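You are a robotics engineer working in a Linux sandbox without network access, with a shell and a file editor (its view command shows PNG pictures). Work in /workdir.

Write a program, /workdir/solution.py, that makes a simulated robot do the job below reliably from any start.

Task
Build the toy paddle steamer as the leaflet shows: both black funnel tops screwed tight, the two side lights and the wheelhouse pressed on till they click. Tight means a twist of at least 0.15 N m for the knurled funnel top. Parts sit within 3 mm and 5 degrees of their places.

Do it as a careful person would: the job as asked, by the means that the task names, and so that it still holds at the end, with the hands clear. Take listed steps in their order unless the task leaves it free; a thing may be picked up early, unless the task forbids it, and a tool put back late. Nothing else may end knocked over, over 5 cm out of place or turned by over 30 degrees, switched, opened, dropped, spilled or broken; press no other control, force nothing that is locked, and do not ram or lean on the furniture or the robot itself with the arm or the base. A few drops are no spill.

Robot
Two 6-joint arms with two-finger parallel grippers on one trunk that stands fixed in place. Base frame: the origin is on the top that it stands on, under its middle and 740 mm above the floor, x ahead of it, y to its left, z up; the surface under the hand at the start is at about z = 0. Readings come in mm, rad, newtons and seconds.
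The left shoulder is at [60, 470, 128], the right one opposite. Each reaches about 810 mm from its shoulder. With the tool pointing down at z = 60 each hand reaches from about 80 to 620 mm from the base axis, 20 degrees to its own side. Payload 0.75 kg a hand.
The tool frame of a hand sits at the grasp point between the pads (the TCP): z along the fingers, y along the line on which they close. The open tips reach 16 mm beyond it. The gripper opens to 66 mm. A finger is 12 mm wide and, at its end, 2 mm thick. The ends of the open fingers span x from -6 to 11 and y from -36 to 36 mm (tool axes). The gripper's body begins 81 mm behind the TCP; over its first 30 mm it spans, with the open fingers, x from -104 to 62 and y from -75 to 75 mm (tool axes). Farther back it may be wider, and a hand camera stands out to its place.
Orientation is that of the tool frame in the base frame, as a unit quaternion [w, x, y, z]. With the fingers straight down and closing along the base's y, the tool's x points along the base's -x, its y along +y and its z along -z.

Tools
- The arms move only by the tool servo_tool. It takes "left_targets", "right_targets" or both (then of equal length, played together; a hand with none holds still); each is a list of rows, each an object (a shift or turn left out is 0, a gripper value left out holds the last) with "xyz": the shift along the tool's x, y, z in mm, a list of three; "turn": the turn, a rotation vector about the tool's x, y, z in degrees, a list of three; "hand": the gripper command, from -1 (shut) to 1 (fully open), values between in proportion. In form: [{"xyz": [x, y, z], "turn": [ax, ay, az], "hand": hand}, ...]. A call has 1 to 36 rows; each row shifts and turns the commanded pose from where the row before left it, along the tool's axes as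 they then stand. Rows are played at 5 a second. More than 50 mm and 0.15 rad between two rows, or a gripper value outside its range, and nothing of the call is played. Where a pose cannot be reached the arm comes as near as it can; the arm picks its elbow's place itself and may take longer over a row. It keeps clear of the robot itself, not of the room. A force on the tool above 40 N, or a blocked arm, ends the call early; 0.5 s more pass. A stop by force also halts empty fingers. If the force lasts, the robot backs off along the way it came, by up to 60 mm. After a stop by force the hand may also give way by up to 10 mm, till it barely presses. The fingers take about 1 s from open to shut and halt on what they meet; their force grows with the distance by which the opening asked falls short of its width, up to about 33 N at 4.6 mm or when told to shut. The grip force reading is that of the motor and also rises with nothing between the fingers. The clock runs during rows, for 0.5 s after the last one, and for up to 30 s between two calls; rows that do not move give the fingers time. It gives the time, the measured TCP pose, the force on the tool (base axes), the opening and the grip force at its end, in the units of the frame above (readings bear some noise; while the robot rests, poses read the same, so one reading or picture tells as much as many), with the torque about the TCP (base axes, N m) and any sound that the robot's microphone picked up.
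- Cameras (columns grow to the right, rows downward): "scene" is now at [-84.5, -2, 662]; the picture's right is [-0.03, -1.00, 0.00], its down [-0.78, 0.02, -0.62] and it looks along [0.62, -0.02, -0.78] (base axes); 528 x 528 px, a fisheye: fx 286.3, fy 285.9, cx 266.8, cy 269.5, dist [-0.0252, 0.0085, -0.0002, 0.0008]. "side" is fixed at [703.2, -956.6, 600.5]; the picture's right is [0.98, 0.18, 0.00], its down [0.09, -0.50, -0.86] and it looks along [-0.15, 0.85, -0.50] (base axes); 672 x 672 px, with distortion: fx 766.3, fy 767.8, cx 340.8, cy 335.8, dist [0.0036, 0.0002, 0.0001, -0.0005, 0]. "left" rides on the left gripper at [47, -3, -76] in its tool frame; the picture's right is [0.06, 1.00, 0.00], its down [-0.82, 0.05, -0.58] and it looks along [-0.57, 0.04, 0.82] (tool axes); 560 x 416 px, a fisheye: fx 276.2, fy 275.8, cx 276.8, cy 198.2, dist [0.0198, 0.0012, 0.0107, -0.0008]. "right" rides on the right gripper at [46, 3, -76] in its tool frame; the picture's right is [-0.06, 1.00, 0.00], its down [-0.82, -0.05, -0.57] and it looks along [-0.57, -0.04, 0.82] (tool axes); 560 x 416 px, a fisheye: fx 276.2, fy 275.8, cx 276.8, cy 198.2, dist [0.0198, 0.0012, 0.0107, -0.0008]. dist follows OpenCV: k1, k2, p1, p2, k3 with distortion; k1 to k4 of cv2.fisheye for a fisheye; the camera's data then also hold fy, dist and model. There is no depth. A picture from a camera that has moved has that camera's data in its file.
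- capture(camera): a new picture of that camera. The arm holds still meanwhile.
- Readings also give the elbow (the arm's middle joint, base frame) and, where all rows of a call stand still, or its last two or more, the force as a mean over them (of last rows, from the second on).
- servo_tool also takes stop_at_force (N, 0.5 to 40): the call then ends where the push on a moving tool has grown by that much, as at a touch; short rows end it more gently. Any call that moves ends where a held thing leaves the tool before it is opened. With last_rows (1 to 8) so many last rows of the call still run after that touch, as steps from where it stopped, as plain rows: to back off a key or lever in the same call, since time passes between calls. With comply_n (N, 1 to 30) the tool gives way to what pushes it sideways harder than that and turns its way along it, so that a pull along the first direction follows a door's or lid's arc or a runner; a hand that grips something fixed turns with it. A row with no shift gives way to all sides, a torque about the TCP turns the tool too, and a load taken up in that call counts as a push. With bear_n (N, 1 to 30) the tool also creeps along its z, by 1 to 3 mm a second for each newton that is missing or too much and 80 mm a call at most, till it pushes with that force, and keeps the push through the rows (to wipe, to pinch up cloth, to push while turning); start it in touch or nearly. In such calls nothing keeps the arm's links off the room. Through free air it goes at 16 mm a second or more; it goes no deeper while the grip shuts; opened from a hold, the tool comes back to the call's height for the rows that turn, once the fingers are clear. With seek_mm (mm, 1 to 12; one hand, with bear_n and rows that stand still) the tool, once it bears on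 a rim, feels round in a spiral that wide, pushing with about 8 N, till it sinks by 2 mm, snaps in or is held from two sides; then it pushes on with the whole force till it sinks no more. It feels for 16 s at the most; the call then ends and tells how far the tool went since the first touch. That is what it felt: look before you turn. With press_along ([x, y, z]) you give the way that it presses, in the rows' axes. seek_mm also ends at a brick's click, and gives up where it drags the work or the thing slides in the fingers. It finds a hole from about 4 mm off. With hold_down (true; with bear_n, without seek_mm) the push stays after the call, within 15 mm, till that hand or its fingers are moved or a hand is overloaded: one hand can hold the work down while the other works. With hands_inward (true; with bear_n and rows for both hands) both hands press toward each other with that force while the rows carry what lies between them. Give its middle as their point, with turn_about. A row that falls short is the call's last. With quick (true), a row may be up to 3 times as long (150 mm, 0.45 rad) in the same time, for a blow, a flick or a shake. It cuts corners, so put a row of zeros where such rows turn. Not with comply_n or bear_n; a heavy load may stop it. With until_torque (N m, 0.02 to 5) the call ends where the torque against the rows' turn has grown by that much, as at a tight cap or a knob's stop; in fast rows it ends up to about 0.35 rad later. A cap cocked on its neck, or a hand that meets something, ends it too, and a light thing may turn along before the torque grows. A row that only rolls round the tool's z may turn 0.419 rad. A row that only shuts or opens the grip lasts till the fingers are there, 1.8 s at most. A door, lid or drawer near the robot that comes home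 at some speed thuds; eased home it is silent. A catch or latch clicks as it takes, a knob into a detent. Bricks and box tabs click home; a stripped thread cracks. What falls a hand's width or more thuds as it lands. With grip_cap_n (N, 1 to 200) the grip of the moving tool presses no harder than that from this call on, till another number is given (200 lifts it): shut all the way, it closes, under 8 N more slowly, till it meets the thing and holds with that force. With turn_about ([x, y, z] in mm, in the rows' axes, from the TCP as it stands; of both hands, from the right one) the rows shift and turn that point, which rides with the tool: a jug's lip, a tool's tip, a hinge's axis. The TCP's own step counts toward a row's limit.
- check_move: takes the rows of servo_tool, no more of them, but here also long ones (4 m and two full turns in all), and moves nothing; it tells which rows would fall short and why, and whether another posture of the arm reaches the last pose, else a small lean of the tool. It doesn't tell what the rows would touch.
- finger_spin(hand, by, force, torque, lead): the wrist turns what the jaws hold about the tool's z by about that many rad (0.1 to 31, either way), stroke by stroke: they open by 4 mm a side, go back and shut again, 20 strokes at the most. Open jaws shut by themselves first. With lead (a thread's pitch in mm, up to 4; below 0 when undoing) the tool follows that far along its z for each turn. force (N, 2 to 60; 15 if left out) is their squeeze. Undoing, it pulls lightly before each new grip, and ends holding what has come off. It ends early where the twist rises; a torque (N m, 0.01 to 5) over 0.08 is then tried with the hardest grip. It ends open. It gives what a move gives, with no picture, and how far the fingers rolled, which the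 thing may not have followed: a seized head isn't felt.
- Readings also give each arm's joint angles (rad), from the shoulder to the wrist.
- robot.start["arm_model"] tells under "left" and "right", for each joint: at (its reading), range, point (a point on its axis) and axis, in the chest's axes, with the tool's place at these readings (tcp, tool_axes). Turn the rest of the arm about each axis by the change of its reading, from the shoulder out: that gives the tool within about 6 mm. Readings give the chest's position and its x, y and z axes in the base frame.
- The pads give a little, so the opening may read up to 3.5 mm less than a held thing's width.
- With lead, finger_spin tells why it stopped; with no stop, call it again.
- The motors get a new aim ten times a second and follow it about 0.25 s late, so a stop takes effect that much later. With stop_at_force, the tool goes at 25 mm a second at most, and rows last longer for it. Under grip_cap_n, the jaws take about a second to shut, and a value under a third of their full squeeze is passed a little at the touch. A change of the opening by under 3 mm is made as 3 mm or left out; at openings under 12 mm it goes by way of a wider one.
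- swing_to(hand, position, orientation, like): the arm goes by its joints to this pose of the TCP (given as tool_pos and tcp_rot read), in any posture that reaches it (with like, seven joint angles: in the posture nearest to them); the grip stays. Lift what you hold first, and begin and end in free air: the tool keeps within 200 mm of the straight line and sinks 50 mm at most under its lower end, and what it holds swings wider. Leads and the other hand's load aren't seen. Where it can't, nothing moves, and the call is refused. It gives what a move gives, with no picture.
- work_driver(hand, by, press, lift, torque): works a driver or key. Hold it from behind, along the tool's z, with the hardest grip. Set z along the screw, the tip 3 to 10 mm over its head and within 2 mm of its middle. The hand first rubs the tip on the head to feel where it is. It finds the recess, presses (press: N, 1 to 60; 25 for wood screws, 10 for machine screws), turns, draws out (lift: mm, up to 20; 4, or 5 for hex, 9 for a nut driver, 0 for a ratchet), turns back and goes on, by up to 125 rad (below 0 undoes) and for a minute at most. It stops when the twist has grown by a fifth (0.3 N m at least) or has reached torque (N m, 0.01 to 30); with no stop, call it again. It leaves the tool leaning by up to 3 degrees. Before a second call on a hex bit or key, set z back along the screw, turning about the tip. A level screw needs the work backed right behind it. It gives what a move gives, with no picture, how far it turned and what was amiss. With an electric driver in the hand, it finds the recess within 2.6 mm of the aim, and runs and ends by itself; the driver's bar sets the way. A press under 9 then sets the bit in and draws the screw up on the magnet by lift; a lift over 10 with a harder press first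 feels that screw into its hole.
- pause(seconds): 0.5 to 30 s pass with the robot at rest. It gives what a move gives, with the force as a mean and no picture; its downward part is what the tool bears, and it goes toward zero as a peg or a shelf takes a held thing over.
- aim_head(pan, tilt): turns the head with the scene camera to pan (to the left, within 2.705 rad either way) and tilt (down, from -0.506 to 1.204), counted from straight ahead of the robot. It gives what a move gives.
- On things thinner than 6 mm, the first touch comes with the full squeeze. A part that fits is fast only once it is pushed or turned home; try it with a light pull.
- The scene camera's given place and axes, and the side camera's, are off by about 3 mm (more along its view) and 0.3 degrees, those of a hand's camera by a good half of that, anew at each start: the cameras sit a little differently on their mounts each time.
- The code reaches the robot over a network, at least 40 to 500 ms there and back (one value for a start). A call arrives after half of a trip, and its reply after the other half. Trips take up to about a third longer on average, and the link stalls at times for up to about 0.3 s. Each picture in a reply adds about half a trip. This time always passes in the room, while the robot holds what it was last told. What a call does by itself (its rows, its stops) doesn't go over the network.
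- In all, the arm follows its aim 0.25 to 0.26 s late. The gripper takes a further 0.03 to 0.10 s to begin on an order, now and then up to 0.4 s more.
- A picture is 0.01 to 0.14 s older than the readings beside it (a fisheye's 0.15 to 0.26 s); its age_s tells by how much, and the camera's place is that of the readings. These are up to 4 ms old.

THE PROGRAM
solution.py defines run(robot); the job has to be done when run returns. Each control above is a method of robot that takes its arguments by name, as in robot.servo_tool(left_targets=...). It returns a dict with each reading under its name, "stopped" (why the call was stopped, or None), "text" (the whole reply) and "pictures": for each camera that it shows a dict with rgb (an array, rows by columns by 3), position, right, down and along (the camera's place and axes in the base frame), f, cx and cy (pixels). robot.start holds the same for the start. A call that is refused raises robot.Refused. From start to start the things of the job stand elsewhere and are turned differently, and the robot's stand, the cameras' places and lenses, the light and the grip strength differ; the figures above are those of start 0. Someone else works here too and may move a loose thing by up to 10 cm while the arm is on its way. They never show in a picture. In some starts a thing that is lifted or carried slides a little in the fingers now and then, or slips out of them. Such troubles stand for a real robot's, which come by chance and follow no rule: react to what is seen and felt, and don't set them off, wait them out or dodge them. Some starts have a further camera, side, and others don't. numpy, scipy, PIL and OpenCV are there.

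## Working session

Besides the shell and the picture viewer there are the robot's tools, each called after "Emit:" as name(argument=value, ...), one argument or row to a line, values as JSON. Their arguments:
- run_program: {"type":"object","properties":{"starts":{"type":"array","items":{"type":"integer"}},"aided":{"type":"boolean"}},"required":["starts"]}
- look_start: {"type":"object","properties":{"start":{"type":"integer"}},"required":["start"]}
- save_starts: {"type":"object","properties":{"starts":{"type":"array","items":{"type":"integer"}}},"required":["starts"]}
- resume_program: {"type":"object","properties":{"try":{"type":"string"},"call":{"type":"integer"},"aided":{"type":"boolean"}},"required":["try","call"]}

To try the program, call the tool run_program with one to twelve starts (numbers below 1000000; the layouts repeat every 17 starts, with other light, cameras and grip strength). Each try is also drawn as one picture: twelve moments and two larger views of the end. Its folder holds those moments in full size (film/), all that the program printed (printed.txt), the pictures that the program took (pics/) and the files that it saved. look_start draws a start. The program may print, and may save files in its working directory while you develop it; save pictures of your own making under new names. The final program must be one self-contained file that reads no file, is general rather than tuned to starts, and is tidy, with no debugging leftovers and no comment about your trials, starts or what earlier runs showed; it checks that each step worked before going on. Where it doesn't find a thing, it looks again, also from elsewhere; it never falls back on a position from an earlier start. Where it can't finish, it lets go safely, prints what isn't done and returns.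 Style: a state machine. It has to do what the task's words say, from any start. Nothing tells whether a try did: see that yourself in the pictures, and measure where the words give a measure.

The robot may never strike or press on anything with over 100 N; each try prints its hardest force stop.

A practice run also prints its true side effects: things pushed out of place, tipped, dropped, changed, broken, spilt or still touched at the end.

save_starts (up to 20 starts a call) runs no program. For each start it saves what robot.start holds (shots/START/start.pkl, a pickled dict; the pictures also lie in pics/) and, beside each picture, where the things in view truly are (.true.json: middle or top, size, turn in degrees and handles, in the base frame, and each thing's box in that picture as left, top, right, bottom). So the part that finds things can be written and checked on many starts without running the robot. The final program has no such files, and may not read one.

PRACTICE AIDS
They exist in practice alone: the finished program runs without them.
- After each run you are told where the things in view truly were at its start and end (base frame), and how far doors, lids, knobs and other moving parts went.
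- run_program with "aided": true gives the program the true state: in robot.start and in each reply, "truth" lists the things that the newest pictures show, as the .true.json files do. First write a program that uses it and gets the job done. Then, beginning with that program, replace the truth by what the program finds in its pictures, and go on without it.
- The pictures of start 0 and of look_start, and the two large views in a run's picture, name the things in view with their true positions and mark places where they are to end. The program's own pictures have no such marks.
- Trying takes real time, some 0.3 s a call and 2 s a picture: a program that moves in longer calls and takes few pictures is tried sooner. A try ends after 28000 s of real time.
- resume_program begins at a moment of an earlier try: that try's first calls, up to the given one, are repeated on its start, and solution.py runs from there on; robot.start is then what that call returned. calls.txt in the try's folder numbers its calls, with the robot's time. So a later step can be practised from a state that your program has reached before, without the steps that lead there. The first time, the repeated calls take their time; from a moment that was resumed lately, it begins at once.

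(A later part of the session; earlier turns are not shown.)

```bash
cd /workdir; cat w/rum.py; cat w/t53.py
```

```text
def skin(shape, random):
    """Points just under a shape's surface, the side from which each one shows, and its paint."""
    aloft, rows = pose(2000 * UP), []
    for side in unit(random.standard_normal((250, 3))):
        rays = unit(random.uniform(shape.low, shape.high, (8, 3)) - shape.centre - 1000 * side)
        hits = Hits([(shape, aloft)], apply(aloft, shape.centre) + 1000 * side, rays)
        rows += [(*shape.centre + 1000 * side + (hits.depth[k] + 1) * rays[k], *side, hits.paint[k])
                 for k in np.flatnonzero(hits.paint > UNSEEN)[:1]]
    rows = np.array(rows)
    return rows[:, :3], rows[:, 3:6], rows[:, 6].astype(int)


class Clue:
    """Where a view shows a thing's paints though something else should be there, and where it does not show them."""

    def __init__(self, view, thing):
        self.picture, self.camera, self.others = view.picture, view.camera.pose(), view.around(thing)
        picture = self.picture
        pixels = np.stack(np.meshgrid(np.arange(0, picture.width, 2), np.arange(0, picture.height, 2)), -1)
        hits = Hits(self.others, self.camera[:3, 3], picture.rays(pixels.reshape(-1, 2)) @ self.camera[:3, :3].T)
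        self.depth, paint = hits.depth.reshape(pixels.shape[:2]), hits.paint.reshape(pixels.shape[:2])
        expected = np.where(paint > UNSEEN, picture.matches(paint, pixels), 0.8)
        lit = np.clip(picture.rgb[::2, ::2].max(2) / 0.12 - 0.6, BLACK in thing.kind.patches, 1)
        self.worth = (picture.match[:, ::2, ::2] * (2 - expected) - 1) * lit * picture.inside(pixels) * (paint != UNSEEN)

    def weigh(self, poses, points, sides, paints):
        """How much speaks for the thing's being at each of these poses."""
        poses = inverse(self.camera) @ poses
        seen_at = apply(poses, points)
        facing = np.clip(-2 * (unit(seen_at) * (sides @ np.swapaxes(poses[:, :3, :3], 1, 2))).sum(2), 0.1, 1)
        u, v = np.moveaxis(np.clip(np.rint(self.picture.project(seen_at) / 2), 0, np.array(self.depth.shape[::-1]) - 1).astype(int), -1, 0)
        return (facing * self.worth[paints, v, u] * (np.linalg.norm(seen_at, axis=-1) < self.depth[v, u] + 3)).sum(1) / facing.sum(1)

    def places(self, paints, random, count):
        """Points at which the thing may be."""
        v, u = np.nonzero(cv2.erode(np.uint8((self.worth[paints].max(0) > 0.5) & (self.depth < 500)), np.ones((2, 2), np.uint8)))
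        if not len(u):
            return np.zeros((0, 3))
        k = random.integers(len(u), size=count)
        rays = self.picture.rays(2 * np.c_[u[k], v[k]]) @ self.camera[:3, :3].T
        return self.camera[:3, 3] + rays * (self.depth[v[k], u[k]] - random.uniform(5, 100, count))[:, None]


def rummage(world, clues, thing):
    random, shape = np.random.default_rng(0), thing.kind.shape
    inside, sides, paints = skin(shape, random)
    inside = inside - shape.centre
    places = np.vstack([clue.places(list(thing.kind.patches), random, 2000) for clue in clues])
    poses = pose(places, Rotation.random(len(places), random).as_matrix())
    placed = world.placed(thing)
    for reach in 0.8 ** np.arange(12):
        worth = sum(clue.weigh(poses, inside, sides, paints) for clue in clues) / len(clues)
        best = np.argsort(-worth)[:300]
        points = apply(poses[best], inside)
        room = np.minimum(gaps(placed, points, 0), points[..., 2])
        worth = worth[best] + np.minimum(room, 0).mean(1) / 2 - np.maximum(room.min(1) - 5, 0) / 50
        order = np.argsort(-worth)[:40]
        found, worth = poses[best[order]], worth[order]
        steps = random.standard_normal((40, 30, 6)) * reach * sigmas(2 + 0.12 * shape.radius, 0.4) * (np.arange(30) > 0)[:, None]
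        poses = pose(found[:, None, :3, 3] + steps[..., :3], rot(steps[..., 3:]) @ found[:, None, :3, :3]).reshape(-1, 4, 4)
    return found[0] @ pose(-shape.centre), worth[0]
from core import *
import sys,time
exec(open('rum.py').read())
for k in set(THINGS.values()):
    k.shape.paints=sorted({int(p) for s in k.shape.solids for p in (s.paints if hasattr(s,'paints') else [s.paint]) if p>UNSEEN})
run,name=sys.argv[1:3];clues=[]
for n in range(int(sys.argv[3]),int(sys.argv[4])+1):
    job,v=replay(run,n);W=job.world;th=W.things[name];th.found=False
    t=time.time();clues.append(Clue(v,th));t1=time.time()-t
    if len(clues)<2: continue
    T,worth=rummage(W,clues[-3:],th)
    c=clues[-1];root=twist_map(np.zeros(3),c.camera[:3,:3].T)*sigmas(3,.1)
    out=[]
    for flip in [np.eye(4),turn(0,np.pi),turn(1,np.pi),turn(2,np.pi)]:
        T1=T@pose(th.kind.shape.centre)@flip@pose(-th.kind.shape.centre)
        f=Fit(c.picture,c.camera,W.body(th),T1,c.others,0,root@root.T);out.append(f)
    f=max(out,key=lambda f:f.score-2.5/max(f.count,1))
    print(n,'worth %.2f'%worth,apply(T,th.kind.shape.centre).round(),T[:3,2],T[:3,0],'| fit',['%.2f'%f.score for f in out],f.count,apply(f.pose(),th.kind.shape.centre).round(),f.pose()[:3,2],f.pose()[:3,0],'%.1fs %.1fs'%(t1,time.time()-t))
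```

```bash
cd /workdir; cat src/a_math.py src/b_colour.py src/c_shape.py
```

```text
from contextlib import suppress
from functools import partial

import cv2
import numpy as np
from scipy.sparse import coo_matrix
from scipy.sparse.csgraph import dijkstra
from scipy.spatial import ConvexHull
from scipy.spatial.transform import Rotation


# ---------------------------------------------------------------------------
# Rigid motions (mm and rad; a pose is a 4 x 4 matrix, a twist is shift + turn)
# ---------------------------------------------------------------------------

rad = np.radians
UP = np.array([0.0, 0.0, 1.0])


def unit(v):
    return v / np.maximum(np.linalg.norm(v, axis=-1, keepdims=True), 1e-12)


def norm(v):
    return float(np.linalg.norm(v))


def wrap(angle):
    return (angle + np.pi) % (2 * np.pi) - np.pi


def heading(v):
    return np.arctan2(v[..., 1], v[..., 0])


def between(a, b):
    """The angle between unit vectors."""
    return np.arccos(np.clip((a * b).sum(-1), -1, 1))


def rot(vector):
    return Rotation.from_rotvec(np.reshape(vector, (-1, 3))).as_matrix().reshape(np.shape(vector) + (3,))


def rotvec(matrix):
    return Rotation.from_matrix(matrix).as_rotvec()


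def pose(place=(0, 0, 0), axes=None):
    place = np.asarray(place, float)
    T = np.zeros(place.shape[:-1] + (4, 4))
    T[..., :3, :3] = np.eye(3) if axes is None else axes
    T[..., :3, 3] = place
    T[..., 3, 3] = 1
    return T


def turn(axis, angle):
    """The pose (or poses) turned about axis 0, 1 or 2."""
    T = pose(np.zeros(np.shape(angle) + (3,)))
    i, j = (axis + 1) % 3, (axis + 2) % 3
    T[..., i, i] = T[..., j, j] = np.cos(angle)
    T[..., j, i], T[..., i, j] = np.sin(angle), -np.sin(angle)
    return T


def inverse(T):
    axes = np.swapaxes(T[..., :3, :3], -1, -2)
    return pose(-(axes @ T[..., :3, 3:])[..., 0], axes)


def apply(T, points):
    return np.asarray(points, float) @ np.swapaxes(T[..., :3, :3], -1, -2) + (
        T[:3, 3] if T.ndim == 2 else T[..., None, :3, 3])


def raised(T, height):
    return pose(np.multiply.outer(height, UP)) @ T


def backed(T, distance):
    """A tool pose drawn back along its fingers."""
    return T @ pose(np.multiply.outer(distance, -UP))


def nudged(T, twist):
    """T shifted, and turned about its own origin, in its parent's axes."""
    return pose(T[:3, 3] + twist[..., :3], rot(twist[..., 3:]) @ T[:3, :3])


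def difference(A, B):
    """The twist that nudges B into A."""
    return np.r_[A[:3, 3] - B[:3, 3], rotvec(A[:3, :3] @ B[:3, :3].T)]


def twist_map(origin, axes=np.eye(3)):
    """Takes a twist about origin, given in axes, to one about the base origin."""
    M = np.zeros((6, 6))
    M[:3, :3] = M[3:, 3:] = axes
    M[:3, 3:] = np.cross(origin, axes.T).T
    return M


def aligned(T, axis, direction):
    """T turned the short way until one of its axes has the direction."""
    swing = unit(np.cross(T[:3, axis], direction)) * between(T[:3, axis], direction)
    return nudged(T, np.r_[0, 0, 0, swing])


def spread(length, spacing):
    """Evenly spaced fractions of a length."""
    count = max(1, int(length / spacing + 0.37))
    return (np.arange(count) + 0.5) / count


def grid(*values):
    """All combinations of the values, as one flat array for each."""
    return [v.ravel() for v in np.meshgrid(*values, indexing="ij")]


# ---------------------------------------------------------------------------
# Colours and pictures
# ---------------------------------------------------------------------------

(ANY, HOLE, UNSEEN, WOOD, TEAL, BLUE, RED, YELLOW, TAN, GREEN, ORANGE,
 WHITE, GREY, PALE, STEEL, BLACK, SKIN, GLOSSY_BLACK, GLARING_YELLOW, SHADOW) = range(20)

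# For each paint: hue and its leeway (degrees), saturation range, brightness range.
PAINTS = {
    WOOD: (28, 5, 0.30, 0.70, 0.15, 0.85),
    TEAL: (189, 7, 0.20, 0.70, 0.08, 1.00),
    BLUE: (220, 7, 0.30, 1.00, 0.09, 1.00),
    RED: (1, 6, 0.45, 1.00, 0.12, 1.00),
    YELLOW: (44, 8, 0.58, 1.00, 0.15, 1.00),
    TAN: (40, 4, 0.33, 0.62, 0.45, 1.00),
    GREEN: (130, 16, 0.33, 1.00, 0.09, 1.00),
    ORANGE: (24, 5, 0.70, 1.00, 0.50, 1.00),
    WHITE: (0, 180, 0.00, 0.18, 0.35, 1.00),
    GREY: (0, 180, 0.00, 0.28, 0.10, 0.60),
    PALE: (0, 180, 0.00, 0.25, 0.15, 1.00),
    STEEL: (0, 180, 0.00, 0.35, 0.08, 1.00),
    BLACK: (0, 180, 0.00, 1.00, 0.00, 0.24),
    SKIN: (26, 8, 0.25, 0.60, 0.22, 1.00),
    GLOSSY_BLACK: (0, 180, 0.00, 0.10, 0.00, 0.58),
    GLARING_YELLOW: (52, 6, 0.33, 1.00, 0.30, 1.00),
    SHADOW: (0, 180, 0.00, 1.00, 0.00, 0.00),
}
USUAL_COLOURS = {WOOD: (0.562, 0.41, 0.275), TEAL: (0.414, 0.60, 0.63)}
TABLE_DEPTH, TABLE_HALF_WIDTH = 700, 780


def on_table(points, margin=0.0):
    x, y = points[..., 0], points[..., 1]
    return (x > margin) & (x < TABLE_DEPTH - margin) & (np.abs(y) < TABLE_HALF_WIDTH - margin)


def camera_pose(data):
    u, _, vt = np.linalg.svd(np.array([data["right"], data["down"], data["along"]], float).T)
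    return pose(data["position"], u @ vt)


def paint_matches(rgb, paints, shade=1.0):
    """How well each pixel fits each of the paints, from 0 to 1; shade lets them be darker."""
    hue, saturation, value = cv2.split(cv2.cvtColor(rgb, cv2.COLOR_RGB2HSV))
    grain = 0.012 / (value + 0.01)
    hue_blur, saturation_blur = 2 + 60 * grain / (saturation + 0.05), 0.06 + grain
    match = np.zeros((SHADOW + 1,) + hue.shape, np.float32)
    for paint in paints:
        middle, leeway, pale, vivid, dark, bright = PAINTS[paint]
        off = (np.maximum(180 - np.abs(np.abs(hue - middle) - 180) - leeway, 0) / hue_blur) ** 2
        off += (np.maximum(np.maximum(pale - saturation, saturation - vivid), 0) / saturation_blur) ** 2
        off += (np.maximum(shade * dark - value, 0) / (0.2 * shade * dark + 0.001)) ** 2
        if bright < 1:
            off += (np.maximum(value - bright, 0) / 0.07) ** 2
        match[paint] = np.exp(-0.5 * np.minimum(off, 30))
    match[GLOSSY_BLACK] = np.maximum(match[GLOSSY_BLACK], match[BLACK])
    match[YELLOW] = np.maximum(match[YELLOW], match[GLARING_YELLOW])
    return match


class Picture:
    """One picture, with its lens and with how well each pixel matches each paint."""

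    def __init__(self, data):
        self.raw = cv2.GaussianBlur(data["rgb"].astype(np.float32) / 255, (0, 0), 0.6)
        self.height, self.width = self.raw.shape[:2]
        self.focal = np.array([data["f"], data.get("fy", data["f"])])
        self.centre = np.array([data["cx"], data["cy"]])
        self.dist = np.array(data["dist"], float)
        self.read_pose = camera_pose(data)
        self.rgb = self.match = None

    def cast(self, camera, gain, placed):
        """The gain that gives table and trays their usual colours, and its weight.

        The placed shapes are left out, and so are deep shadows; wood's glare misleads.
        """
        u, v = grid(np.arange(4, self.width, 6), np.arange(4, self.height, 6))
        rays = self.rays(np.c_[u, v]) @ camera[:3, :3].T
        floor = camera[:3, 3] - rays * (camera[2, 3] / np.minimum(rays[:, 2:], -1e-6))
        lit = np.abs(self.raw[v, u].max(1) - 0.62) < 0.36
        samples = self.raw[v, u][on_table(floor, 20) & lit & (Hits(placed, camera[:3, 3], rays).body < 0)]
        weight = 0.001
        for _ in range(3 if len(samples) else 0):
            match = paint_matches(samples[None] * np.float32(gain), USUAL_COLOURS)[:, 0]
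            wood, teal = (np.log(usual / (samples[match[paint] > 0.2] + 0.005)) for paint, usual in USUAL_COLOURS.items())
            teal = teal[teal[:, 1] < np.log(gain[1]) + 0.6]
            both = np.vstack([wood, teal])
            if len(both) > 150:
                tint, weight = (teal, 1) if len(teal) > 80 else (both, 0.1)
                gain = np.exp(np.median(tint - tint[:, 1:2], 0) + np.median(both[:, 1]))
        return gain, weight

    def balance(self, gain):
        self.rgb = self.raw * np.float32(gain)
        self.match = paint_matches(self.rgb, PAINTS, 0.55)

    def regions(self, paint):
        """The rows and columns of each region that has a paint; tan is also told from wood that looks like it."""
        match = paint_matches(self.rgb, [paint, WOOD])
        for least in [np.maximum(match[WOOD], 0.5)] * (paint == TAN) + [0.5]:
            mask = cv2.morphologyEx(np.uint8(match[paint] > least), cv2.MORPH_OPEN, np.ones((2, 2), np.uint8))
            if paint == TEAL:
                mask = cv2.morphologyEx(mask, cv2.MORPH_CLOSE, np.ones((15, 15), np.uint8))
            _, labels, stats, _ = cv2.connectedComponentsWithStats(mask)
            for label in np.argsort(-stats[1:, 4])[:25] + 1:
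                if stats[label, 4] >= 12:
                    yield np.nonzero(labels == label)

    def bend(self, angle):
        square = angle * angle
        k = self.dist
        return angle * (1 + square * (k[0] + square * (k[1] + square * (k[2] + square * k[3]))))

    def project(self, points):
        """Pixels of points given in the camera's frame."""
        radius = np.maximum(np.hypot(points[..., 0], points[..., 1]), 1e-9)
        scale = self.bend(np.minimum(np.arctan2(radius, points[..., 2]), 1.6)) / radius
        return points[..., :2] * scale[..., None] * self.focal + self.centre

    def rays(self, pixels):
        """Unit rays through pixels, in the camera's frame."""
        flat = (np.asarray(pixels, float) - self.centre) / self.focal
        bent = np.maximum(np.linalg.norm(flat, axis=-1, keepdims=True), 1e-9)
        angles = np.linspace(0, 1.6, 400)
        angle = np.interp(bent, self.bend(angles), angles)
        return np.concatenate([flat / bent * np.sin(angle), np.cos(angle)], -1)

    def inside(self, pixels, margin=4):
        u, v = pixels[..., 0], pixels[..., 1]
        return ((u > margin) & (v > margin) & (u < self.width - 1 - margin) & (v < self.height - 1 - margin)
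                & (np.linalg.norm((pixels - self.centre) / self.focal, axis=-1) < 1.05))

    def matches(self, paint, pixels):
        u = np.clip(np.rint(pixels[..., 0]).astype(int), 0, self.width - 1)
        v = np.clip(np.rint(pixels[..., 1]).astype(int), 0, self.height - 1)
        return self.match[paint, v, u]

    def colours(self, pixels):
        pixels = pixels.astype(np.float32)
        return cv2.remap(self.rgb, pixels[..., 0], pixels[..., 1], cv2.INTER_CUBIC, borderMode=cv2.BORDER_REPLICATE)


# ---------------------------------------------------------------------------
# Solids: what a ray meets, which edges a camera can see, how near a point is
# ---------------------------------------------------------------------------

def circle(x, y, z, radius, spacing=2.0):
    """Points, tangents and outward directions round a level circle."""
    count = int(np.clip(2 * np.pi * radius / spacing, 12, 48))
    a = np.arange(count) * 2 * np.pi / count
    out = np.c_[np.cos(a), np.sin(a), np.zeros(count)]
    return out * radius + [x, y, z], np.cross(UP, out), out


def edge_rows(points, tangent, face_a, face_b, crease):
    """One row for each edge point; a crease also shows with both faces in view."""
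    columns = [np.broadcast_to(v, points.shape) for v in (points, tangent, face_a, face_b)]
    return np.hstack(columns + [np.full((len(points), 1), float(crease))])


def facing_edges(rows, eye):
    sight = eye - rows[:, :3]
    a = (sight * rows[:, 6:9]).sum(1) > 0
    b = (sight * rows[:, 9:12]).sum(1) > 0
    return (a != b) | (a & b & (rows[:, 12] > 0))


class Block:
    """A convex solid; spots (x, y, radius, paint) are holes or marks on its top."""

    def __init__(self, corners, paint, spots=(), spacing=4.0, margin=0.0):
        self.corners = corners = np.array(corners, float)
        self.paint, self.spots = paint, spots
        skin = ConvexHull(corners)
        planes = np.unique(skin.equations.round(6) + 0.0, axis=0)
        self.normals, self.offsets = planes[:, :3], margin - planes[:, 3]
        self.centre = (corners.min(0) + corners.max(0)) / 2
        self.radius = np.linalg.norm(corners - self.centre, axis=1).max() + 2 * margin
        rows = []
        for facet, others in enumerate(skin.neighbors):
            for k, other in enumerate(others):
                a, b = skin.equations[[facet, other], :3]
                if other > facet and a @ b < 0.99999:
                    start, end = corners[np.delete(skin.simplices[facet], k)]
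                    points = start + np.outer(spread(norm(end - start), spacing), end - start)
                    rows.append(edge_rows(points, unit(end - start), a, b, max(a[2], b[2]) > 0.99))
        for x, y, radius, _ in spots:
            rows.append(edge_rows(*circle(x, y, corners[:, 2].max(), radius)[:2], UP, UP, True))
        self.rows = np.vstack(rows)

    def edges(self, eye):
        return self.rows[:, :6], facing_edges(self.rows, eye)

    def distance(self, points):
        return (points @ self.normals.T - self.offsets).max(1)

    def meet(self, eye, rays):
        slope = rays @ self.normals.T
        depth = (self.offsets - self.normals @ eye) / np.where(slope == 0, 1e-12, slope)
        entering = np.where(slope < 0, depth, -np.inf)
        near, rise = entering.max(1), self.normals[entering.argmax(1), 2]
        far = np.where(slope >= 0, depth, np.inf).min(1)
        paint = np.full(len(rays), self.paint)
        where = eye[:2] + near[:, None] * rays[:, :2]
        for x, y, radius, spot in self.spots:
            paint[(np.hypot(where[:, 0] - x, where[:, 1] - y) < radius) & (rise > 0.99)] = spot
        return np.where((near < far) & (near > 0), near, np.inf), paint, rise


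class Lathe:
    """An upright solid of revolution; its profile lists (radius, z, paint) from below."""

    def __init__(self, profile, x=0.0, y=0.0, spacing=2.0):
        self.axis = np.array([x, y, 0.0])
        table = np.array(profile, float)
        self.start, self.end = table[:-1, :2], table[1:, :2]
        self.paints = table[1:, 2].astype(int)
        self.run = unit(self.end - self.start)
        self.length = np.linalg.norm(self.end - self.start, axis=1)
        self.normal = np.c_[self.run[:, 1], -self.run[:, 0]]
        self.low, self.high = table[:, 1].min(), table[:, 1].max()
        self.width = table[:, 0].max()
        self.centre = np.array([x, y, (self.low + self.high) / 2])
        self.radius = np.hypot(self.width, (self.high - self.low) / 2)
        rows = []
        for i in range(1, len(self.start)):
            points, tangents, out = circle(x, y, self.start[i, 1], self.start[i, 0], spacing)
            a, b = (out * n[0] + UP * n[1] for n in self.normal[i - 1:i + 1])
            sharp = self.normal[i - 1] @ self.normal[i] < 0.3
            rows.append(edge_rows(points, tangents, a, b, sharp or self.paints[i - 1] != self.paints[i]))
        self.rows = np.vstack(rows)
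        walls = [(i, s) for i in np.flatnonzero(self.normal[:, 0] > 0.2) for s in spread(self.length[i], spacing)]
        self.wall = np.array([i for i, _ in walls])
        self.wall_points = np.array([self.start[i] + s * (self.end[i] - self.start[i]) for i, s in walls])

    def edges(self, eye):
        local = eye - self.axis
        (r, z), (a, b) = self.wall_points.T, self.normal[self.wall].T
        cosine = (a * r - b * (local[2] - z)) / (a * max(norm(local[:2]), 1e-6))
        found, seen = [self.rows[:, :6]], [facing_edges(self.rows, eye)]
        for side in (-1, 1):
            angle = heading(local) + side * np.arccos(np.clip(cosine, -1, 1))
            out = np.c_[np.cos(angle), np.sin(angle), np.zeros(len(r))]
            run = self.run[self.wall]
            found.append(np.hstack([self.axis + out * r[:, None] + np.outer(z, UP),
                                    out * run[:, :1] + UP * run[:, 1:]]))
            seen.append(np.abs(cosine) < 0.95)
        return np.vstack(found), np.concatenate(seen)

    def distance(self, points):
        out = np.hypot(points[:, 0] - self.axis[0], points[:, 1] - self.axis[1]) - self.width
        over = np.maximum(points[:, 2] - self.high, self.low - points[:, 2])
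        return np.where((out > 0) & (over > 0), np.hypot(out, over), np.maximum(out, over))

    def meet(self, eye, rays):
        o = eye - self.axis
        a, b = self.normal.T
        level = (self.normal * self.start).sum(1) - b * o[2]
        dz = rays[:, 2:]
        qa = a * a * (rays[:, :2] ** 2).sum(1, keepdims=True) - (b * dz) ** 2
        qb = a * a * (rays[:, :2] @ o[:2])[:, None] + level * b * dz
        square = qb * qb - qa * (a * a * (o[:2] @ o[:2]) - level ** 2)
        root = np.sqrt(np.where(np.abs(a) < 1e-6, 0, np.where(square < 0, np.nan, square)))
        qa = np.where(qa == 0, 1e-12, qa)
        depth = np.stack([(-qb - root) / qa, (-qb + root) / qa])
        dr = np.hypot(o[0] + depth * rays[:, :1], o[1] + depth * rays[:, 1:2]) - self.start[:, 0]
        dh = o[2] + depth * dz - self.start[:, 1]
        along = dr * self.run[:, 0] + dh * self.run[:, 1]
        good = (along >= 0) & (along <= self.length) & (np.abs(dr * a + dh * b) < 0.01) & (depth > 0)
        depth = np.where(good, depth, np.inf).min(0)
        face = depth.argmin(1)
        return depth.min(1), self.paints[face], b[face]


class Shape:
    """Solids that move together, with a ball that holds them all."""

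    def __init__(self, *solids):
        self.solids = solids
        self.points = np.vstack([solid.rows[:, :3] for solid in solids])
        self.low, self.high = self.points.min(0), self.points.max(0)
        self.centre = (self.low + self.high) / 2
        self.radius = np.linalg.norm(self.points - self.centre, axis=1).max() + 4


def prism(outline, low, high, paint, *spots, **options):
    return Block([(x, y, z) for x, y in outline for z in (low, high)], paint, spots, **options)


def box(xs, ys, zs, paint, **options):
    return prism([(x, y) for x in xs for y in ys], *zs, paint, **options)


def rod(radius, low, high, paint, x=0.0, y=0.0, spacing=2.0):
    return Lathe([(0, low, paint), (radius, low, paint), (radius, high, paint), (0, high, paint)], x, y, spacing)


def mirrored(half):
    return [(x, side * y) for x, y in half for side in (-1, 1)]


def rounded(back, front, width, radius):
    arc = [(radius * (1 - np.cos(a)), width - radius * (1 - np.sin(a))) for a in np.linspace(0, np.pi / 2, 4)]
    return mirrored([(back + x, y) for x, y in arc] + [(front - x, y) for x, y in arc])


class Hits:
    """What each ray from the eye meets first: the table or one of the (shape, pose) pairs."""

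    def __init__(self, placed, eye, rays):
        depth = -eye[2] / np.minimum(rays[:, 2], -1e-9)
        table = on_table(eye + depth[:, None] * rays)
        self.depth = np.where(table, depth, np.inf)
        self.paint = np.where(table, WOOD, ANY)
        self.rise = table * 1.0
        self.body = np.full(len(rays), -1)
        self.solid = np.full(len(rays), -1)
        for index, (shape, T) in enumerate(placed):
            local_eye, local_rays = (eye - T[:3, 3]) @ T[:3, :3], rays @ T[:3, :3]
            for number, solid in enumerate(shape.solids if self.near(shape, local_eye, local_rays).size else ()):
                near = self.near(solid, local_eye, local_rays)
                if near.size:
                    depth, paint, rise = solid.meet(local_eye, local_rays[near])
                    first = depth < self.depth[near]
                    hit = near[first]
                    self.depth[hit], self.paint[hit], self.rise[hit] = depth[first], paint[first], rise[first] * T[2, 2]
                    self.body[hit], self.solid[hit] = index, number

    @staticmethod
    def near(ball, eye, rays):
        offset = ball.centre - eye
        return np.flatnonzero(offset @ offset - np.maximum(rays @ offset, 0) ** 2 < ball.radius ** 2 + 1)


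def gaps(placed, centres, radii, most=30.0):
    """How far each ball is from the nearest of the (shape, pose) pairs, up to a most."""
    points = centres.reshape(-1, 3)
    radii = np.broadcast_to(radii, centres.shape[:-1]).ravel()
    gap = np.full(len(points), most)
    for shape, T in placed:
        offset = points - apply(T, shape.centre)
        near = np.flatnonzero(np.einsum("ij,ij->i", offset, offset) < (shape.radius + radii + most) ** 2)
        local = (points[near] - T[:3, 3]) @ T[:3, :3]
        close = np.maximum(shape.low - local, local - shape.high).max(1) < radii[near] + most
        near, local = near[close], local[close]
        for solid in shape.solids if near.size else ():
            gap[near] = np.minimum(gap[near], solid.distance(local) - radii[near])
    return gap.reshape(centres.shape[:-1])
```

```bash
cd /workdir; cat src/e_parts.py src/f_belief.py src/i_world.py
```

```text
# ---------------------------------------------------------------------------
# The toy's parts (x toward the bow, z up), how they rest and how to hold them
# ---------------------------------------------------------------------------

DOWN = turn(1, np.pi)
SPINS = turn(2, rad(np.arange(0, 360, 15)))
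HALF_TURNS = turn(2, np.array([0, np.pi]))
NO_TURN = np.eye(4)[None]
PAD_MIDDLE = 3.0


class Kind:
    """A sort of thing: its shape, the patches of paint that give it away, and its grips.

    A patch is {paint: (x, z, area)}. A pinch is (x, z, width, dislike); depth is how far
    along the fingers it lies. A thing without spins is round, and with a length it can also
    be held end to end. Rough is how far the shape may be from the real one.
    """

    def __init__(self, shape, patches, pinches=(), depth=13, spins=None, rests=(), rough=0.15, length=0,
                 across=PAD_MIDDLE, hover=45.0):
        self.shape, self.patches, self.rough, self.hover = shape, patches, rough, hover
        self.large = bool(shape.radius > 65)
        self.round = spins is None and bool(pinches)
        self.same = SPINS if self.round else NO_TURN
        self.rests = [raised(T, -apply(T, shape.points)[:, 2].min()) for T in rests or [np.eye(4)]]
        self.probes = shape.points[np.unique(shape.points // 9, axis=0, return_index=True)[1]]
        if pinches:
            spins = NO_TURN if spins is None else spins
            tilts = rad(np.arange(-140, 141, 10) if self.round else np.arange(-60, 61, 10))
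            pinch, spin, tilt = grid(np.arange(len(pinches)), np.arange(len(spins)), tilts)
            x, z, self.widths, self.dislikes = np.array(pinches, float)[pinch].T
            self.grips = pose(np.c_[x, 0 * x, z]) @ spins[spin] @ turn(1, -tilt) @ DOWN
            if length:
                ends = pose((0, 0, length / 2)) @ turn(0, np.array([1, -1]) * np.pi / 2) @ DOWN
                self.grips = np.concatenate([self.grips, ends])
                self.widths, self.dislikes = np.r_[self.widths, length, length], np.r_[self.dislikes, 1, 1]
            self.grips = self.grips @ pose((-across, 0, -depth))

    def landings(self, rest):
        """Tilts from a resting pose at which a thing may be let go, with their costs; it rights itself."""
        if not self.round or rest[2, 2] < 0.5:
            return [(UPRIGHT, 0.5 * self.round)]
        radius = self.shape.high[0]
        angle = min(0.35, 0.55 * np.arctan2(radius, self.shape.centre[2]))
        return [(UPRIGHT, 0)] + [(raised(turn(1, side * angle), radius * np.sin(angle)), 0.8) for side in (-1, 1)]


UPRIGHT, LYING, INVERTED = np.eye(4), turn(1, np.pi / 2), turn(1, np.pi)
ROD_X, ROD_TOP, TRAY_FLOOR = 28, 134.5, 4
ROD_HOLES = [(-ROD_X, 0, 4.9, HOLE), (ROD_X, 0, 4.9, HOLE)]
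BOILER_HOLE = (0, 0, 14.7, HOLE)


def hull_shape():
    plan = np.array(mirrored([(-88, 50), (75, 50), (95, 48), (117, 42.7), (140, 33.1), (156, 23.3),
                              (165, 16.3), (174.8, 0)]))
    inset = np.c_[np.where(plan[:, 0] > 150, 1, -1 * (plan[:, 0] < 0)), np.sign(plan[:, 1])]
    solids = [prism(plan, 20.4, 33, BLUE, BOILER_HOLE, (57, 40, 9.3, RED), (57, -40, 9.3, GREEN)),
              prism(plan - inset, 0, 30, RED)]
    for side in (-1, 1):
        fork = (side * 28.4, side * 41.3)
        solids += [box((-144, -88), fork, (6.5, 24.5), RED), box((-144, -134.5), fork, (24.5, 37), RED),
                   box((-123, -88), fork, (24.5, 32.5), RED), rod(3.1, 33, 42, STEEL, 57, side * 40),
                   Lathe([(0, 33, STEEL), (4.55, 33, STEEL), (4.55, 123, STEEL), (4, 124, STEEL),
                          (4, ROD_TOP - 1, STEEL), (3, ROD_TOP, STEEL), (0, ROD_TOP, STEEL)], side * ROD_X, 0, 3)]
    return Shape(*solids)


def deck_shape():
    plan = mirrored([(-82.2, 29.2), (110, 29.2), (124, 27.9), (135, 23.8), (147, 16.6), (154, 9.8), (158.8, 0)])
    socket = Lathe([(0, 8, TAN), (7.6, 8, TAN), (7.6, 27.4, TAN), (4.3, 27.4, TAN), (0, 27.4, HOLE)], 139.3)
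    return Shape(prism(plan, 0, 8, TAN, BOILER_HOLE, *ROD_HOLES), socket,
                 rod(3, 8, 15.7, TAN, -69), rod(3, 8, 15.7, TAN, 108))


def tray_shape(x, y, *fittings):
    walls = [box((12 - x, x - 12), (side * y, side * (y - 3)), (1, 13.1), TEAL, spacing=7) for side in (-1, 1)]
    walls += [box((side * x, side * (x - 3)), (12 - y, y - 12), (1, 13.1), TEAL, spacing=7) for side in (-1, 1)]
    corner = np.array([x, y]) - [(0, 12), (3, 12), (3.5, 3.5), (12, 3), (12, 0)]
    walls += [prism(corner * sides, 1, 13.1, TEAL, spacing=7) for sides in mirrored([(-1, 1), (1, 1)])]
    return Shape(prism(rounded(-x, x, y, 12), 0, TRAY_FLOOR, TEAL, spacing=7), *walls, *fittings)


def lathe(*profile, spacing=2.0):
    return Shape(Lathe(profile, spacing=spacing))


def flat_pinches(places, middle, z, width):
    return [(x, z, width, ((x - middle) / 45) ** 2) for x in places]


def light_kind(paint):
    shape = lathe((0, 0, HOLE), (3.5, 0, HOLE), (7.9, 0, paint), (7.9, 15, paint), (5.8, 21.7, paint),
                  (0, 22.8, paint), spacing=1.5)
    return Kind(shape, {paint: (0, 11, 300)}, [(0, 10, 16, 0)], rests=[UPRIGHT, LYING], length=22.8)


def figure_kind(paint, cap):
    shape = lathe((0, 0, paint), (9.25, 0, paint), (9.25, 14.4, paint), (7.2, 24, paint), (8, 26.5, SKIN),
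                  (8, 32, SKIN), (8.4, 32.1, WHITE), (cap, 37.5, WHITE), (0, 37.5, WHITE))
    return Kind(shape, {paint: (0, 11, 280)}, [(0, 13, 18.5, 0), (0, 33, 16.5, 1.5)], rests=[UPRIGHT, LYING])


def mast_shape():
    pole = Lathe([(0, 0, PALE), (4, 0, PALE), (4, 46, PALE), (9, 46, BLUE), (9, 57.8, BLUE),
                  (4, 57.8, BLUE), (4, 99, PALE), (3, 100, PALE), (0, 100, PALE)])
    flag = [(x, y, z) for x, z in ((-3, 77), (-3, 96), (-25, 85.5), (-25, 86.5)) for y in (-0.7, 0.7)]
    return Shape(pole, Block(flag, RED, spacing=1.2))


HULL = Kind(hull_shape(), {BLUE: (30, 32, 20000)},
            [(x, z, 9.1, z / 80 + 3 * (x < 0)) for x in (-ROD_X, ROD_X) for z in (52, 97, 132.5)], 8, SPINS)
BOILER = Kind(lathe((0, 0, GREY), (13.8, 0, GREY), (13.8, 35.5, GREY), (10.8, 41, GREY), (6.1, 41, GREY),
                    (0, 41, ORANGE)), {ORANGE: (0, 41, 115), GREY: (0, 21, 950)}, [(0, 31, 28, 0)], rests=[UPRIGHT, LYING])
WHEEL = Kind(Shape(rod(23.2, -24.7, 24.7, YELLOW, spacing=3), rod(4.1, 24.7, 41, WHITE), rod(4.1, -41, -24.7, WHITE)),
             {YELLOW: (0, 0, 2200)}, [(0, 0, 46, 0)], depth=3, rests=[LYING], rough=0.3)
WHEEL.same = np.concatenate([SPINS, INVERTED @ SPINS])
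DECK = Kind(deck_shape(), {TAN: (35, 7, 11000)}, flat_pinches(range(-60, 106, 15), 35, 3.5, 58.4), 15, HALF_TURNS)
CABIN = Kind(Shape(prism(rounded(-46.2, 88.1, 23.2, 6), 0, 34, WHITE, BOILER_HOLE, *ROD_HOLES)),
             {WHITE: (23, 25, 6500)}, flat_pinches(range(-30, 76, 15), 25, 22, 46.4), 13, HALF_TURNS)
ROOF = Kind(Shape(prism(rounded(-52, 94.1, 28, 7.7), 0, 7.2, BLUE, *ROD_HOLES), rod(3.8, 7.2, 17.3, BLUE, 72)),
            {BLUE: (21, 6, 7500)}, flat_pinches(range(-30, 76, 15), 21, 3.0, 56), 15, HALF_TURNS)
FUNNEL = Kind(lathe((0, 0, HOLE), (5, 0, HOLE), (11.8, 0, YELLOW), (11.8, 39, YELLOW), (10.8, 40, YELLOW),
                    (5, 40, YELLOW), (0, 40, HOLE)),
              {YELLOW: (0, 20, 800)}, [(0, 24, 23.6, 0)], rests=[UPRIGHT, LYING])
TOP = Kind(lathe(*[(r, z, GLOSSY_BLACK) for r, z in ((0, 0), (14.25, 0), (14.25, 14.5), (13.2, 15.5), (0, 15.5))]),
           {BLACK: (0, 8, 720), GLOSSY_BLACK: (0, 8, 720)}, [(0, 8, 28.5, 0)], depth=11, rests=[UPRIGHT, LYING],
           across=0, hover=30)
HOUSE = Kind(lathe((0, 0, PALE), (16.4, 0, PALE), (16.4, 11.7, PALE), (16.4, 21.6, BLACK), (16.4, 24.2, PALE),
                   (17.4, 24.2, RED), (17.4, 25.4, RED), (8.3, 29, RED), (0, 29.8, RED)),
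             {RED: (0, 27, 780)}, [(0, 12, 32.8, 0)], rests=[UPRIGHT, LYING])
RING = Kind(lathe(*[(12.7 + 4.5 * np.sin(a), 4.5 - 4.5 * np.cos(a), ORANGE) for a in np.linspace(0, 2 * np.pi, 17)]),
            {ORANGE: (0, 4.5, 650)}, [(0, 3.5, 34, 0)], depth=15)
MAST = Kind(mast_shape(), {BLUE: (0, 52, 250)}, [(0, 51, 18, 0), (0, 70, 8, 1.5)], spins=SPINS)
SMALL_TRAY = Kind(tray_shape(130.3, 100.2, rod(9, 4, 24, TEAL, -92, 60)), {TEAL: (0, 5, 42000)}, rough=3)
BIG_TRAY = Kind(tray_shape(145, 133.2), {TEAL: (0, 5, 50000)}, rough=3)
EASEL = Kind(Shape(box((0, 188), (-210, 210), (0, 2), PALE, spacing=8),
                   Block([(x + t, y, z) for x, z in ((188, 0), (44, 260)) for t in (0, 3) for y in (-210, 210)],
                         PALE, spacing=8)), {PALE: (70, 2, 55000)}, rough=3)
BIN = Kind(Shape(Block([(x, y, 0) for x, y in rounded(-119, 119, 77, 20)]
                       + [(x, y, 60) for x, y in rounded(-135, 135, 106, 25)], BLUE, spacing=8),
                 box((-115, 115), (-85, 85), (55, 72), UNSEEN, spacing=30)), {BLUE: (0, 35, 35000)}, rough=5)
TRAYS, PLATES = (SMALL_TRAY, BIG_TRAY), (DECK, ROOF)
FURNITURE = TRAYS + (EASEL, BIN)

THINGS = {
    "hull": HULL, "big tray": BIG_TRAY, "small tray": SMALL_TRAY, "easel": EASEL, "first bin": BIN, "second bin": BIN,
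    "boiler": BOILER, "paddle wheel": WHEEL, "deck": DECK, "cabin": CABIN, "roof": ROOF,
    "green light": light_kind(GREEN), "red light": light_kind(RED), "aft funnel": FUNNEL, "fore funnel": FUNNEL,
    "aft top": TOP, "fore top": TOP, "wheelhouse": HOUSE, "sailor": figure_kind(GREEN, 6.6),
    "captain": figure_kind(BLUE, 8.3), "life ring": RING, "mast": MAST,
}


class Step:
    """One step of the leaflet: a part's seat on another, and how far it slides down to get there.

    Drop is how much of that way it may go on its own where the fingers cannot follow.
    """

    def __init__(self, part, base, place, slide, fastening=None, drop=0, axes=UPRIGHT):
        self.part, self.base, self.seat = part, base, pose(place) @ axes
        self.slide, self.fastening, self.drop = slide, fastening, drop
        self.care = 6 if fastening else 1


PRESSED, SCREWED = "pressed", "screwed"
HULL_STEPS = [
    Step("boiler", "hull", (0, 0, 20.4), 12.6, drop=8),
    Step("paddle wheel", "hull", (-128.2, 0, 29), 30, axes=turn(0, np.pi / 2)),
    Step("green light", "hull", (57, -40, 33), 9, PRESSED),
    Step("red light", "hull", (57, 40, 33), 9, PRESSED),
    Step("deck", "hull", (0, 0, 33.6), ROD_TOP - 33.6, drop=8),
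    Step("cabin", "hull", (0, 0, 41.7), ROD_TOP - 41.7),
    Step("roof", "hull", (0, 0, 76.2), ROD_TOP - 76.2, drop=4),
]
TOPSIDE_STEPS = [
    Step("aft funnel", "hull", (-ROD_X, 0, 83.5), ROD_TOP - 83.5),
    Step("fore funnel", "hull", (ROD_X, 0, 83.5), ROD_TOP - 83.5),
    Step("aft top", "hull", (-ROD_X, 0, 123.5), ROD_TOP - 123.5, SCREWED),
    Step("fore top", "hull", (ROD_X, 0, 123.5), ROD_TOP - 123.5, SCREWED),
    Step("wheelhouse", "roof", (72, 0, 7.2), 10.1, PRESSED),
    Step("sailor", "deck", (-69, 0, 8), 7.7),
    Step("captain", "deck", (108, 0, 8), 7.7),
    Step("life ring", "deck", (139.3, 0, 8), 19.4, drop=12),
    Step("mast", "deck", (139.3, 0, 8), 19.4),
]
STEPS = HULL_STEPS + TOPSIDE_STEPS


# ---------------------------------------------------------------------------
# Belief: one Kalman filter over the arms' errors, the cameras and all things
# ---------------------------------------------------------------------------

class Belief:
    """The joint uncertainty of all frames; each frame keeps its own best guess."""

    def __init__(self):
        self.frames = []
        self.cov = np.zeros((0, 0))

    def enrol(self, frame):
        self.frames.append(frame)
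        self.cov = np.pad(self.cov, (0, 6))
        return slice(len(self.cov) - 6, len(self.cov))

    def relative(self, thing, camera):
        """How the errors move a thing, about its own origin, in a camera's axes."""
        about = twist_map(thing.pose()[:3, 3], camera.pose()[:3, :3])
        return np.linalg.solve(about, thing.slope() - camera.slope())

    def learn(self, slope, noise, weight, pull):
        """Takes in a measurement of slope @ errors, given as information matrix and vector.

        A large correction leaves a little doubt behind, as the slopes hold only nearby.
        """
        shared = self.cov @ slope.T
        gain = shared @ np.linalg.inv(np.eye(len(slope)) + weight @ (slope @ shared + noise))
        self.cov -= gain @ weight @ shared.T
        self.cov = (self.cov + self.cov.T) / 2
        change = gain @ pull
        self.cov += np.diag((0.06 * change) ** 2)
        for frame in self.frames:
            frame.nudge(change[frame.span])


class Frame:
    """An uncertain pose, relative to a parent frame or to the robot's base."""

    lenience = 0.0

    def __init__(self, belief, parent=None, local=np.eye(4), sigma=0.0):
        self.belief, self.span = belief, belief.enrol(self)
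        self.put(parent, local, sigma)

    def put(self, parent, local, sigma, axes=np.eye(3)):
        self.parent, self.local = parent, local
        self.belief.cov[self.span] = self.belief.cov[:, self.span] = 0
        self.loosen(sigma, axes)

    def loosen(self, sigma, axes=np.eye(3)):
        root = twist_map(np.zeros(3), axes) * sigma
        self.belief.cov[self.span, self.span] += root @ root.T

    def pose(self):
        return self.local if self.parent is None else self.parent.pose() @ self.local

    def rides_on(self, other):
        return self.parent is not None and (self.parent is other or self.parent.rides_on(other))

    def slope(self):
        """How the errors move this frame, as a twist about the base origin."""
        above = np.eye(4) if self.parent is None else self.parent.pose()
        slope = np.zeros((6, len(self.belief.cov))) if self.parent is None else self.parent.slope()
        slope[:, self.span] = self.own_slope(above)
        return slope

    def own_slope(self, above):
        return twist_map(apply(above, self.local[:3, 3]), above[:3, :3])

    def nudge(self, change):
        self.local = nudged(self.local, change)


class Thing(Frame):
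    def __init__(self, belief, name, kind):
        super().__init__(belief)
        self.name, self.kind = name, kind
        self.found, self.trust = False, 0.0

    def placed(self):
        return self.kind.shape, self.pose()

    def jolt(self):
        """How far a knock may shift it: on its floor, on the boat, or between the fingers."""
        if self.parent is None:
            return resting_sigmas(self.kind, self.local, 4) / (1, 1, 1, 1, 1, 3)
        return sigmas(2, 0.05) if isinstance(self.parent, Thing) else sigmas((3, 0.2, 3), (0.03, 0.2, 0.03))


def sigmas(shift, angle):
    return np.r_[np.broadcast_to(shift, 3), np.broadcast_to(angle, 3)].astype(float)


def resting_sigmas(kind, T, shift):
    """How far a thing that rests on a floor may be from a guess; plates may lie across ribs and rims."""
    yaw = 0.001 if kind.round and abs(T[2, 2]) > 0.7 else 0.12 if kind.large else 0.3
    if kind in PLATES:
        return sigmas((shift, shift, 5), (0.06, 0.06, yaw))
    if kind.round:
        return sigmas((shift, shift, 0.6), (0.02, 0.02, yaw))
    return sigmas((shift, shift, 0.3), (0.003, 0.003, yaw))


# ---------------------------------------------------------------------------
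# The world as the robot knows it
# ---------------------------------------------------------------------------

class World:
    def __init__(self, start):
        self.belief = Belief()
        self.arms = [Arm(self.belief, name, start) for name in ("left", "right")]
        self.head = Frame(self.belief, sigma=sigmas(3.5, 0.006))
        self.things = {name: Thing(self.belief, name, kind) for name, kind in THINGS.items()}
        self.hull = self.things["hull"]
        self.gains = {}

    def other(self, arm):
        return self.arms[self.arms[0] is arm]

    def known(self, *left_out):
        return [thing for thing in self.things.values()
                if thing.found and thing not in left_out and (self.hull.found or not thing.rides_on(self.hull))]

    def family(self, thing):
        """A thing and all that rides on it."""
        return [thing] + [other for other in self.things.values() if other.found and other.rides_on(thing)]

    def body(self, thing):
        return [(member.kind.shape, inverse(thing.pose()) @ member.pose()) for member in self.family(thing)]

    def placed(self, *left_out):
        return [thing.placed() for thing in self.known(*left_out)]

    def seat(self, step):
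        """Where a step's part belongs, even if the part that carries it is not on the boat yet."""
        base = self.things[step.base]
        if base is self.hull or base.rides_on(self.hull):
            return base.pose() @ step.seat
        return self.seat(next(earlier for earlier in STEPS if earlier.part == step.base)) @ step.seat

    def seated(self, step):
        """Whether a step's part is where it belongs."""
        thing, seat = self.things[step.part], self.seat(step)
        twist = difference(thing.pose(), seat)
        axis = min(between(thing.pose()[:3, 2], (seat @ same)[:3, 2]) for same in thing.kind.same)
        return norm(twist[:3]) < 2.5 and (axis if thing.kind.round else norm(twist[3:])) < 0.07

    def likely_place(self, thing):
        """Where a thing was last, or else the middle of the tray for things of its size."""
        if thing.pose()[:3, 3].any():
            return np.r_[apply(thing.pose(), thing.kind.shape.centre)[:2], 15]
        tray = self.things["big tray" if thing.kind.large or thing.kind in (BOILER, WHEEL) else "small tray"]
        return np.r_[tray.pose()[:2, 3], 15] if tray.found and thing is not self.hull else np.array([500.0, 0, 15])

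    def arm_shapes(self):
        return [pair for arm in self.arms for pair in arm.placed()]

    def floor(self, place):
        """The height of the table, tray or boat on which something at this place would lie."""
        trays = [thing.placed() for thing in self.known() if thing.kind in TRAYS]
        boat = [thing.placed() for thing in self.known() if thing in self.family(self.hull)]
        rays = unit(np.array([(x, y, -1000.0) for x in (-7, 0, 7) for y in (-7, 0, 7)]))
        tray, boat = (1000 - np.minimum(Hits(below, np.r_[place[:2], 1000], rays).depth, 1000) for below in (trays, boat))
        return np.median(np.maximum(np.minimum(tray, TRAY_FLOOR), boat))

    def doubt_trays(self):
        """Allows for a shove that the trays may have had."""
        for thing in self.known():
            if thing.kind in TRAYS:
                thing.loosen(sigmas((4, 4, 0), (0, 0, 0.02)))

    def tray_wall_under(self, thing):
        """The tray whose wall a round thing stands astride of, if any."""
        T = thing.pose()
        for tray in self.known() if thing.kind.round and T[2, 2] > 0.9 and T[2, 3] < 9 else ():
            beyond = np.abs(apply(inverse(tray.pose()), T[:3, 3])) - tray.kind.shape.high
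            if tray.kind in TRAYS and -6.5 < beyond[:2].max() < 3.5:
                return tray
        return None

    def view(self, name, data):
        """Takes in a picture from the head's camera or a hand's."""
        picture = Picture(data)
        arm = next((arm for arm in self.arms if arm.name == name), None)
        if arm:
            arm.note_pose(picture.read_pose @ inverse(arm.mount))
            camera = arm.camera
        else:
            camera = self.head
            camera.put(None, picture.read_pose, sigmas(3.5, 0.006))
        gain, weight = self.gains.get(name, (np.ones(3), 0))
        placed = [thing.placed() for thing in self.known() if thing.kind not in TRAYS] + self.arm_shapes()
        new_gain, new_weight = picture.cast(camera.pose(), gain, placed)
        self.gains[name] = gain + (new_gain - gain) * new_weight / (weight + new_weight), min(weight + new_weight, 8)
        picture.balance(self.gains[name][0])
        view = View(self, camera, picture)
        if arm and not arm.calibrated and arm.width > FULL_OPENING - 0.5:
            view.calibrate(arm)
        return view
```

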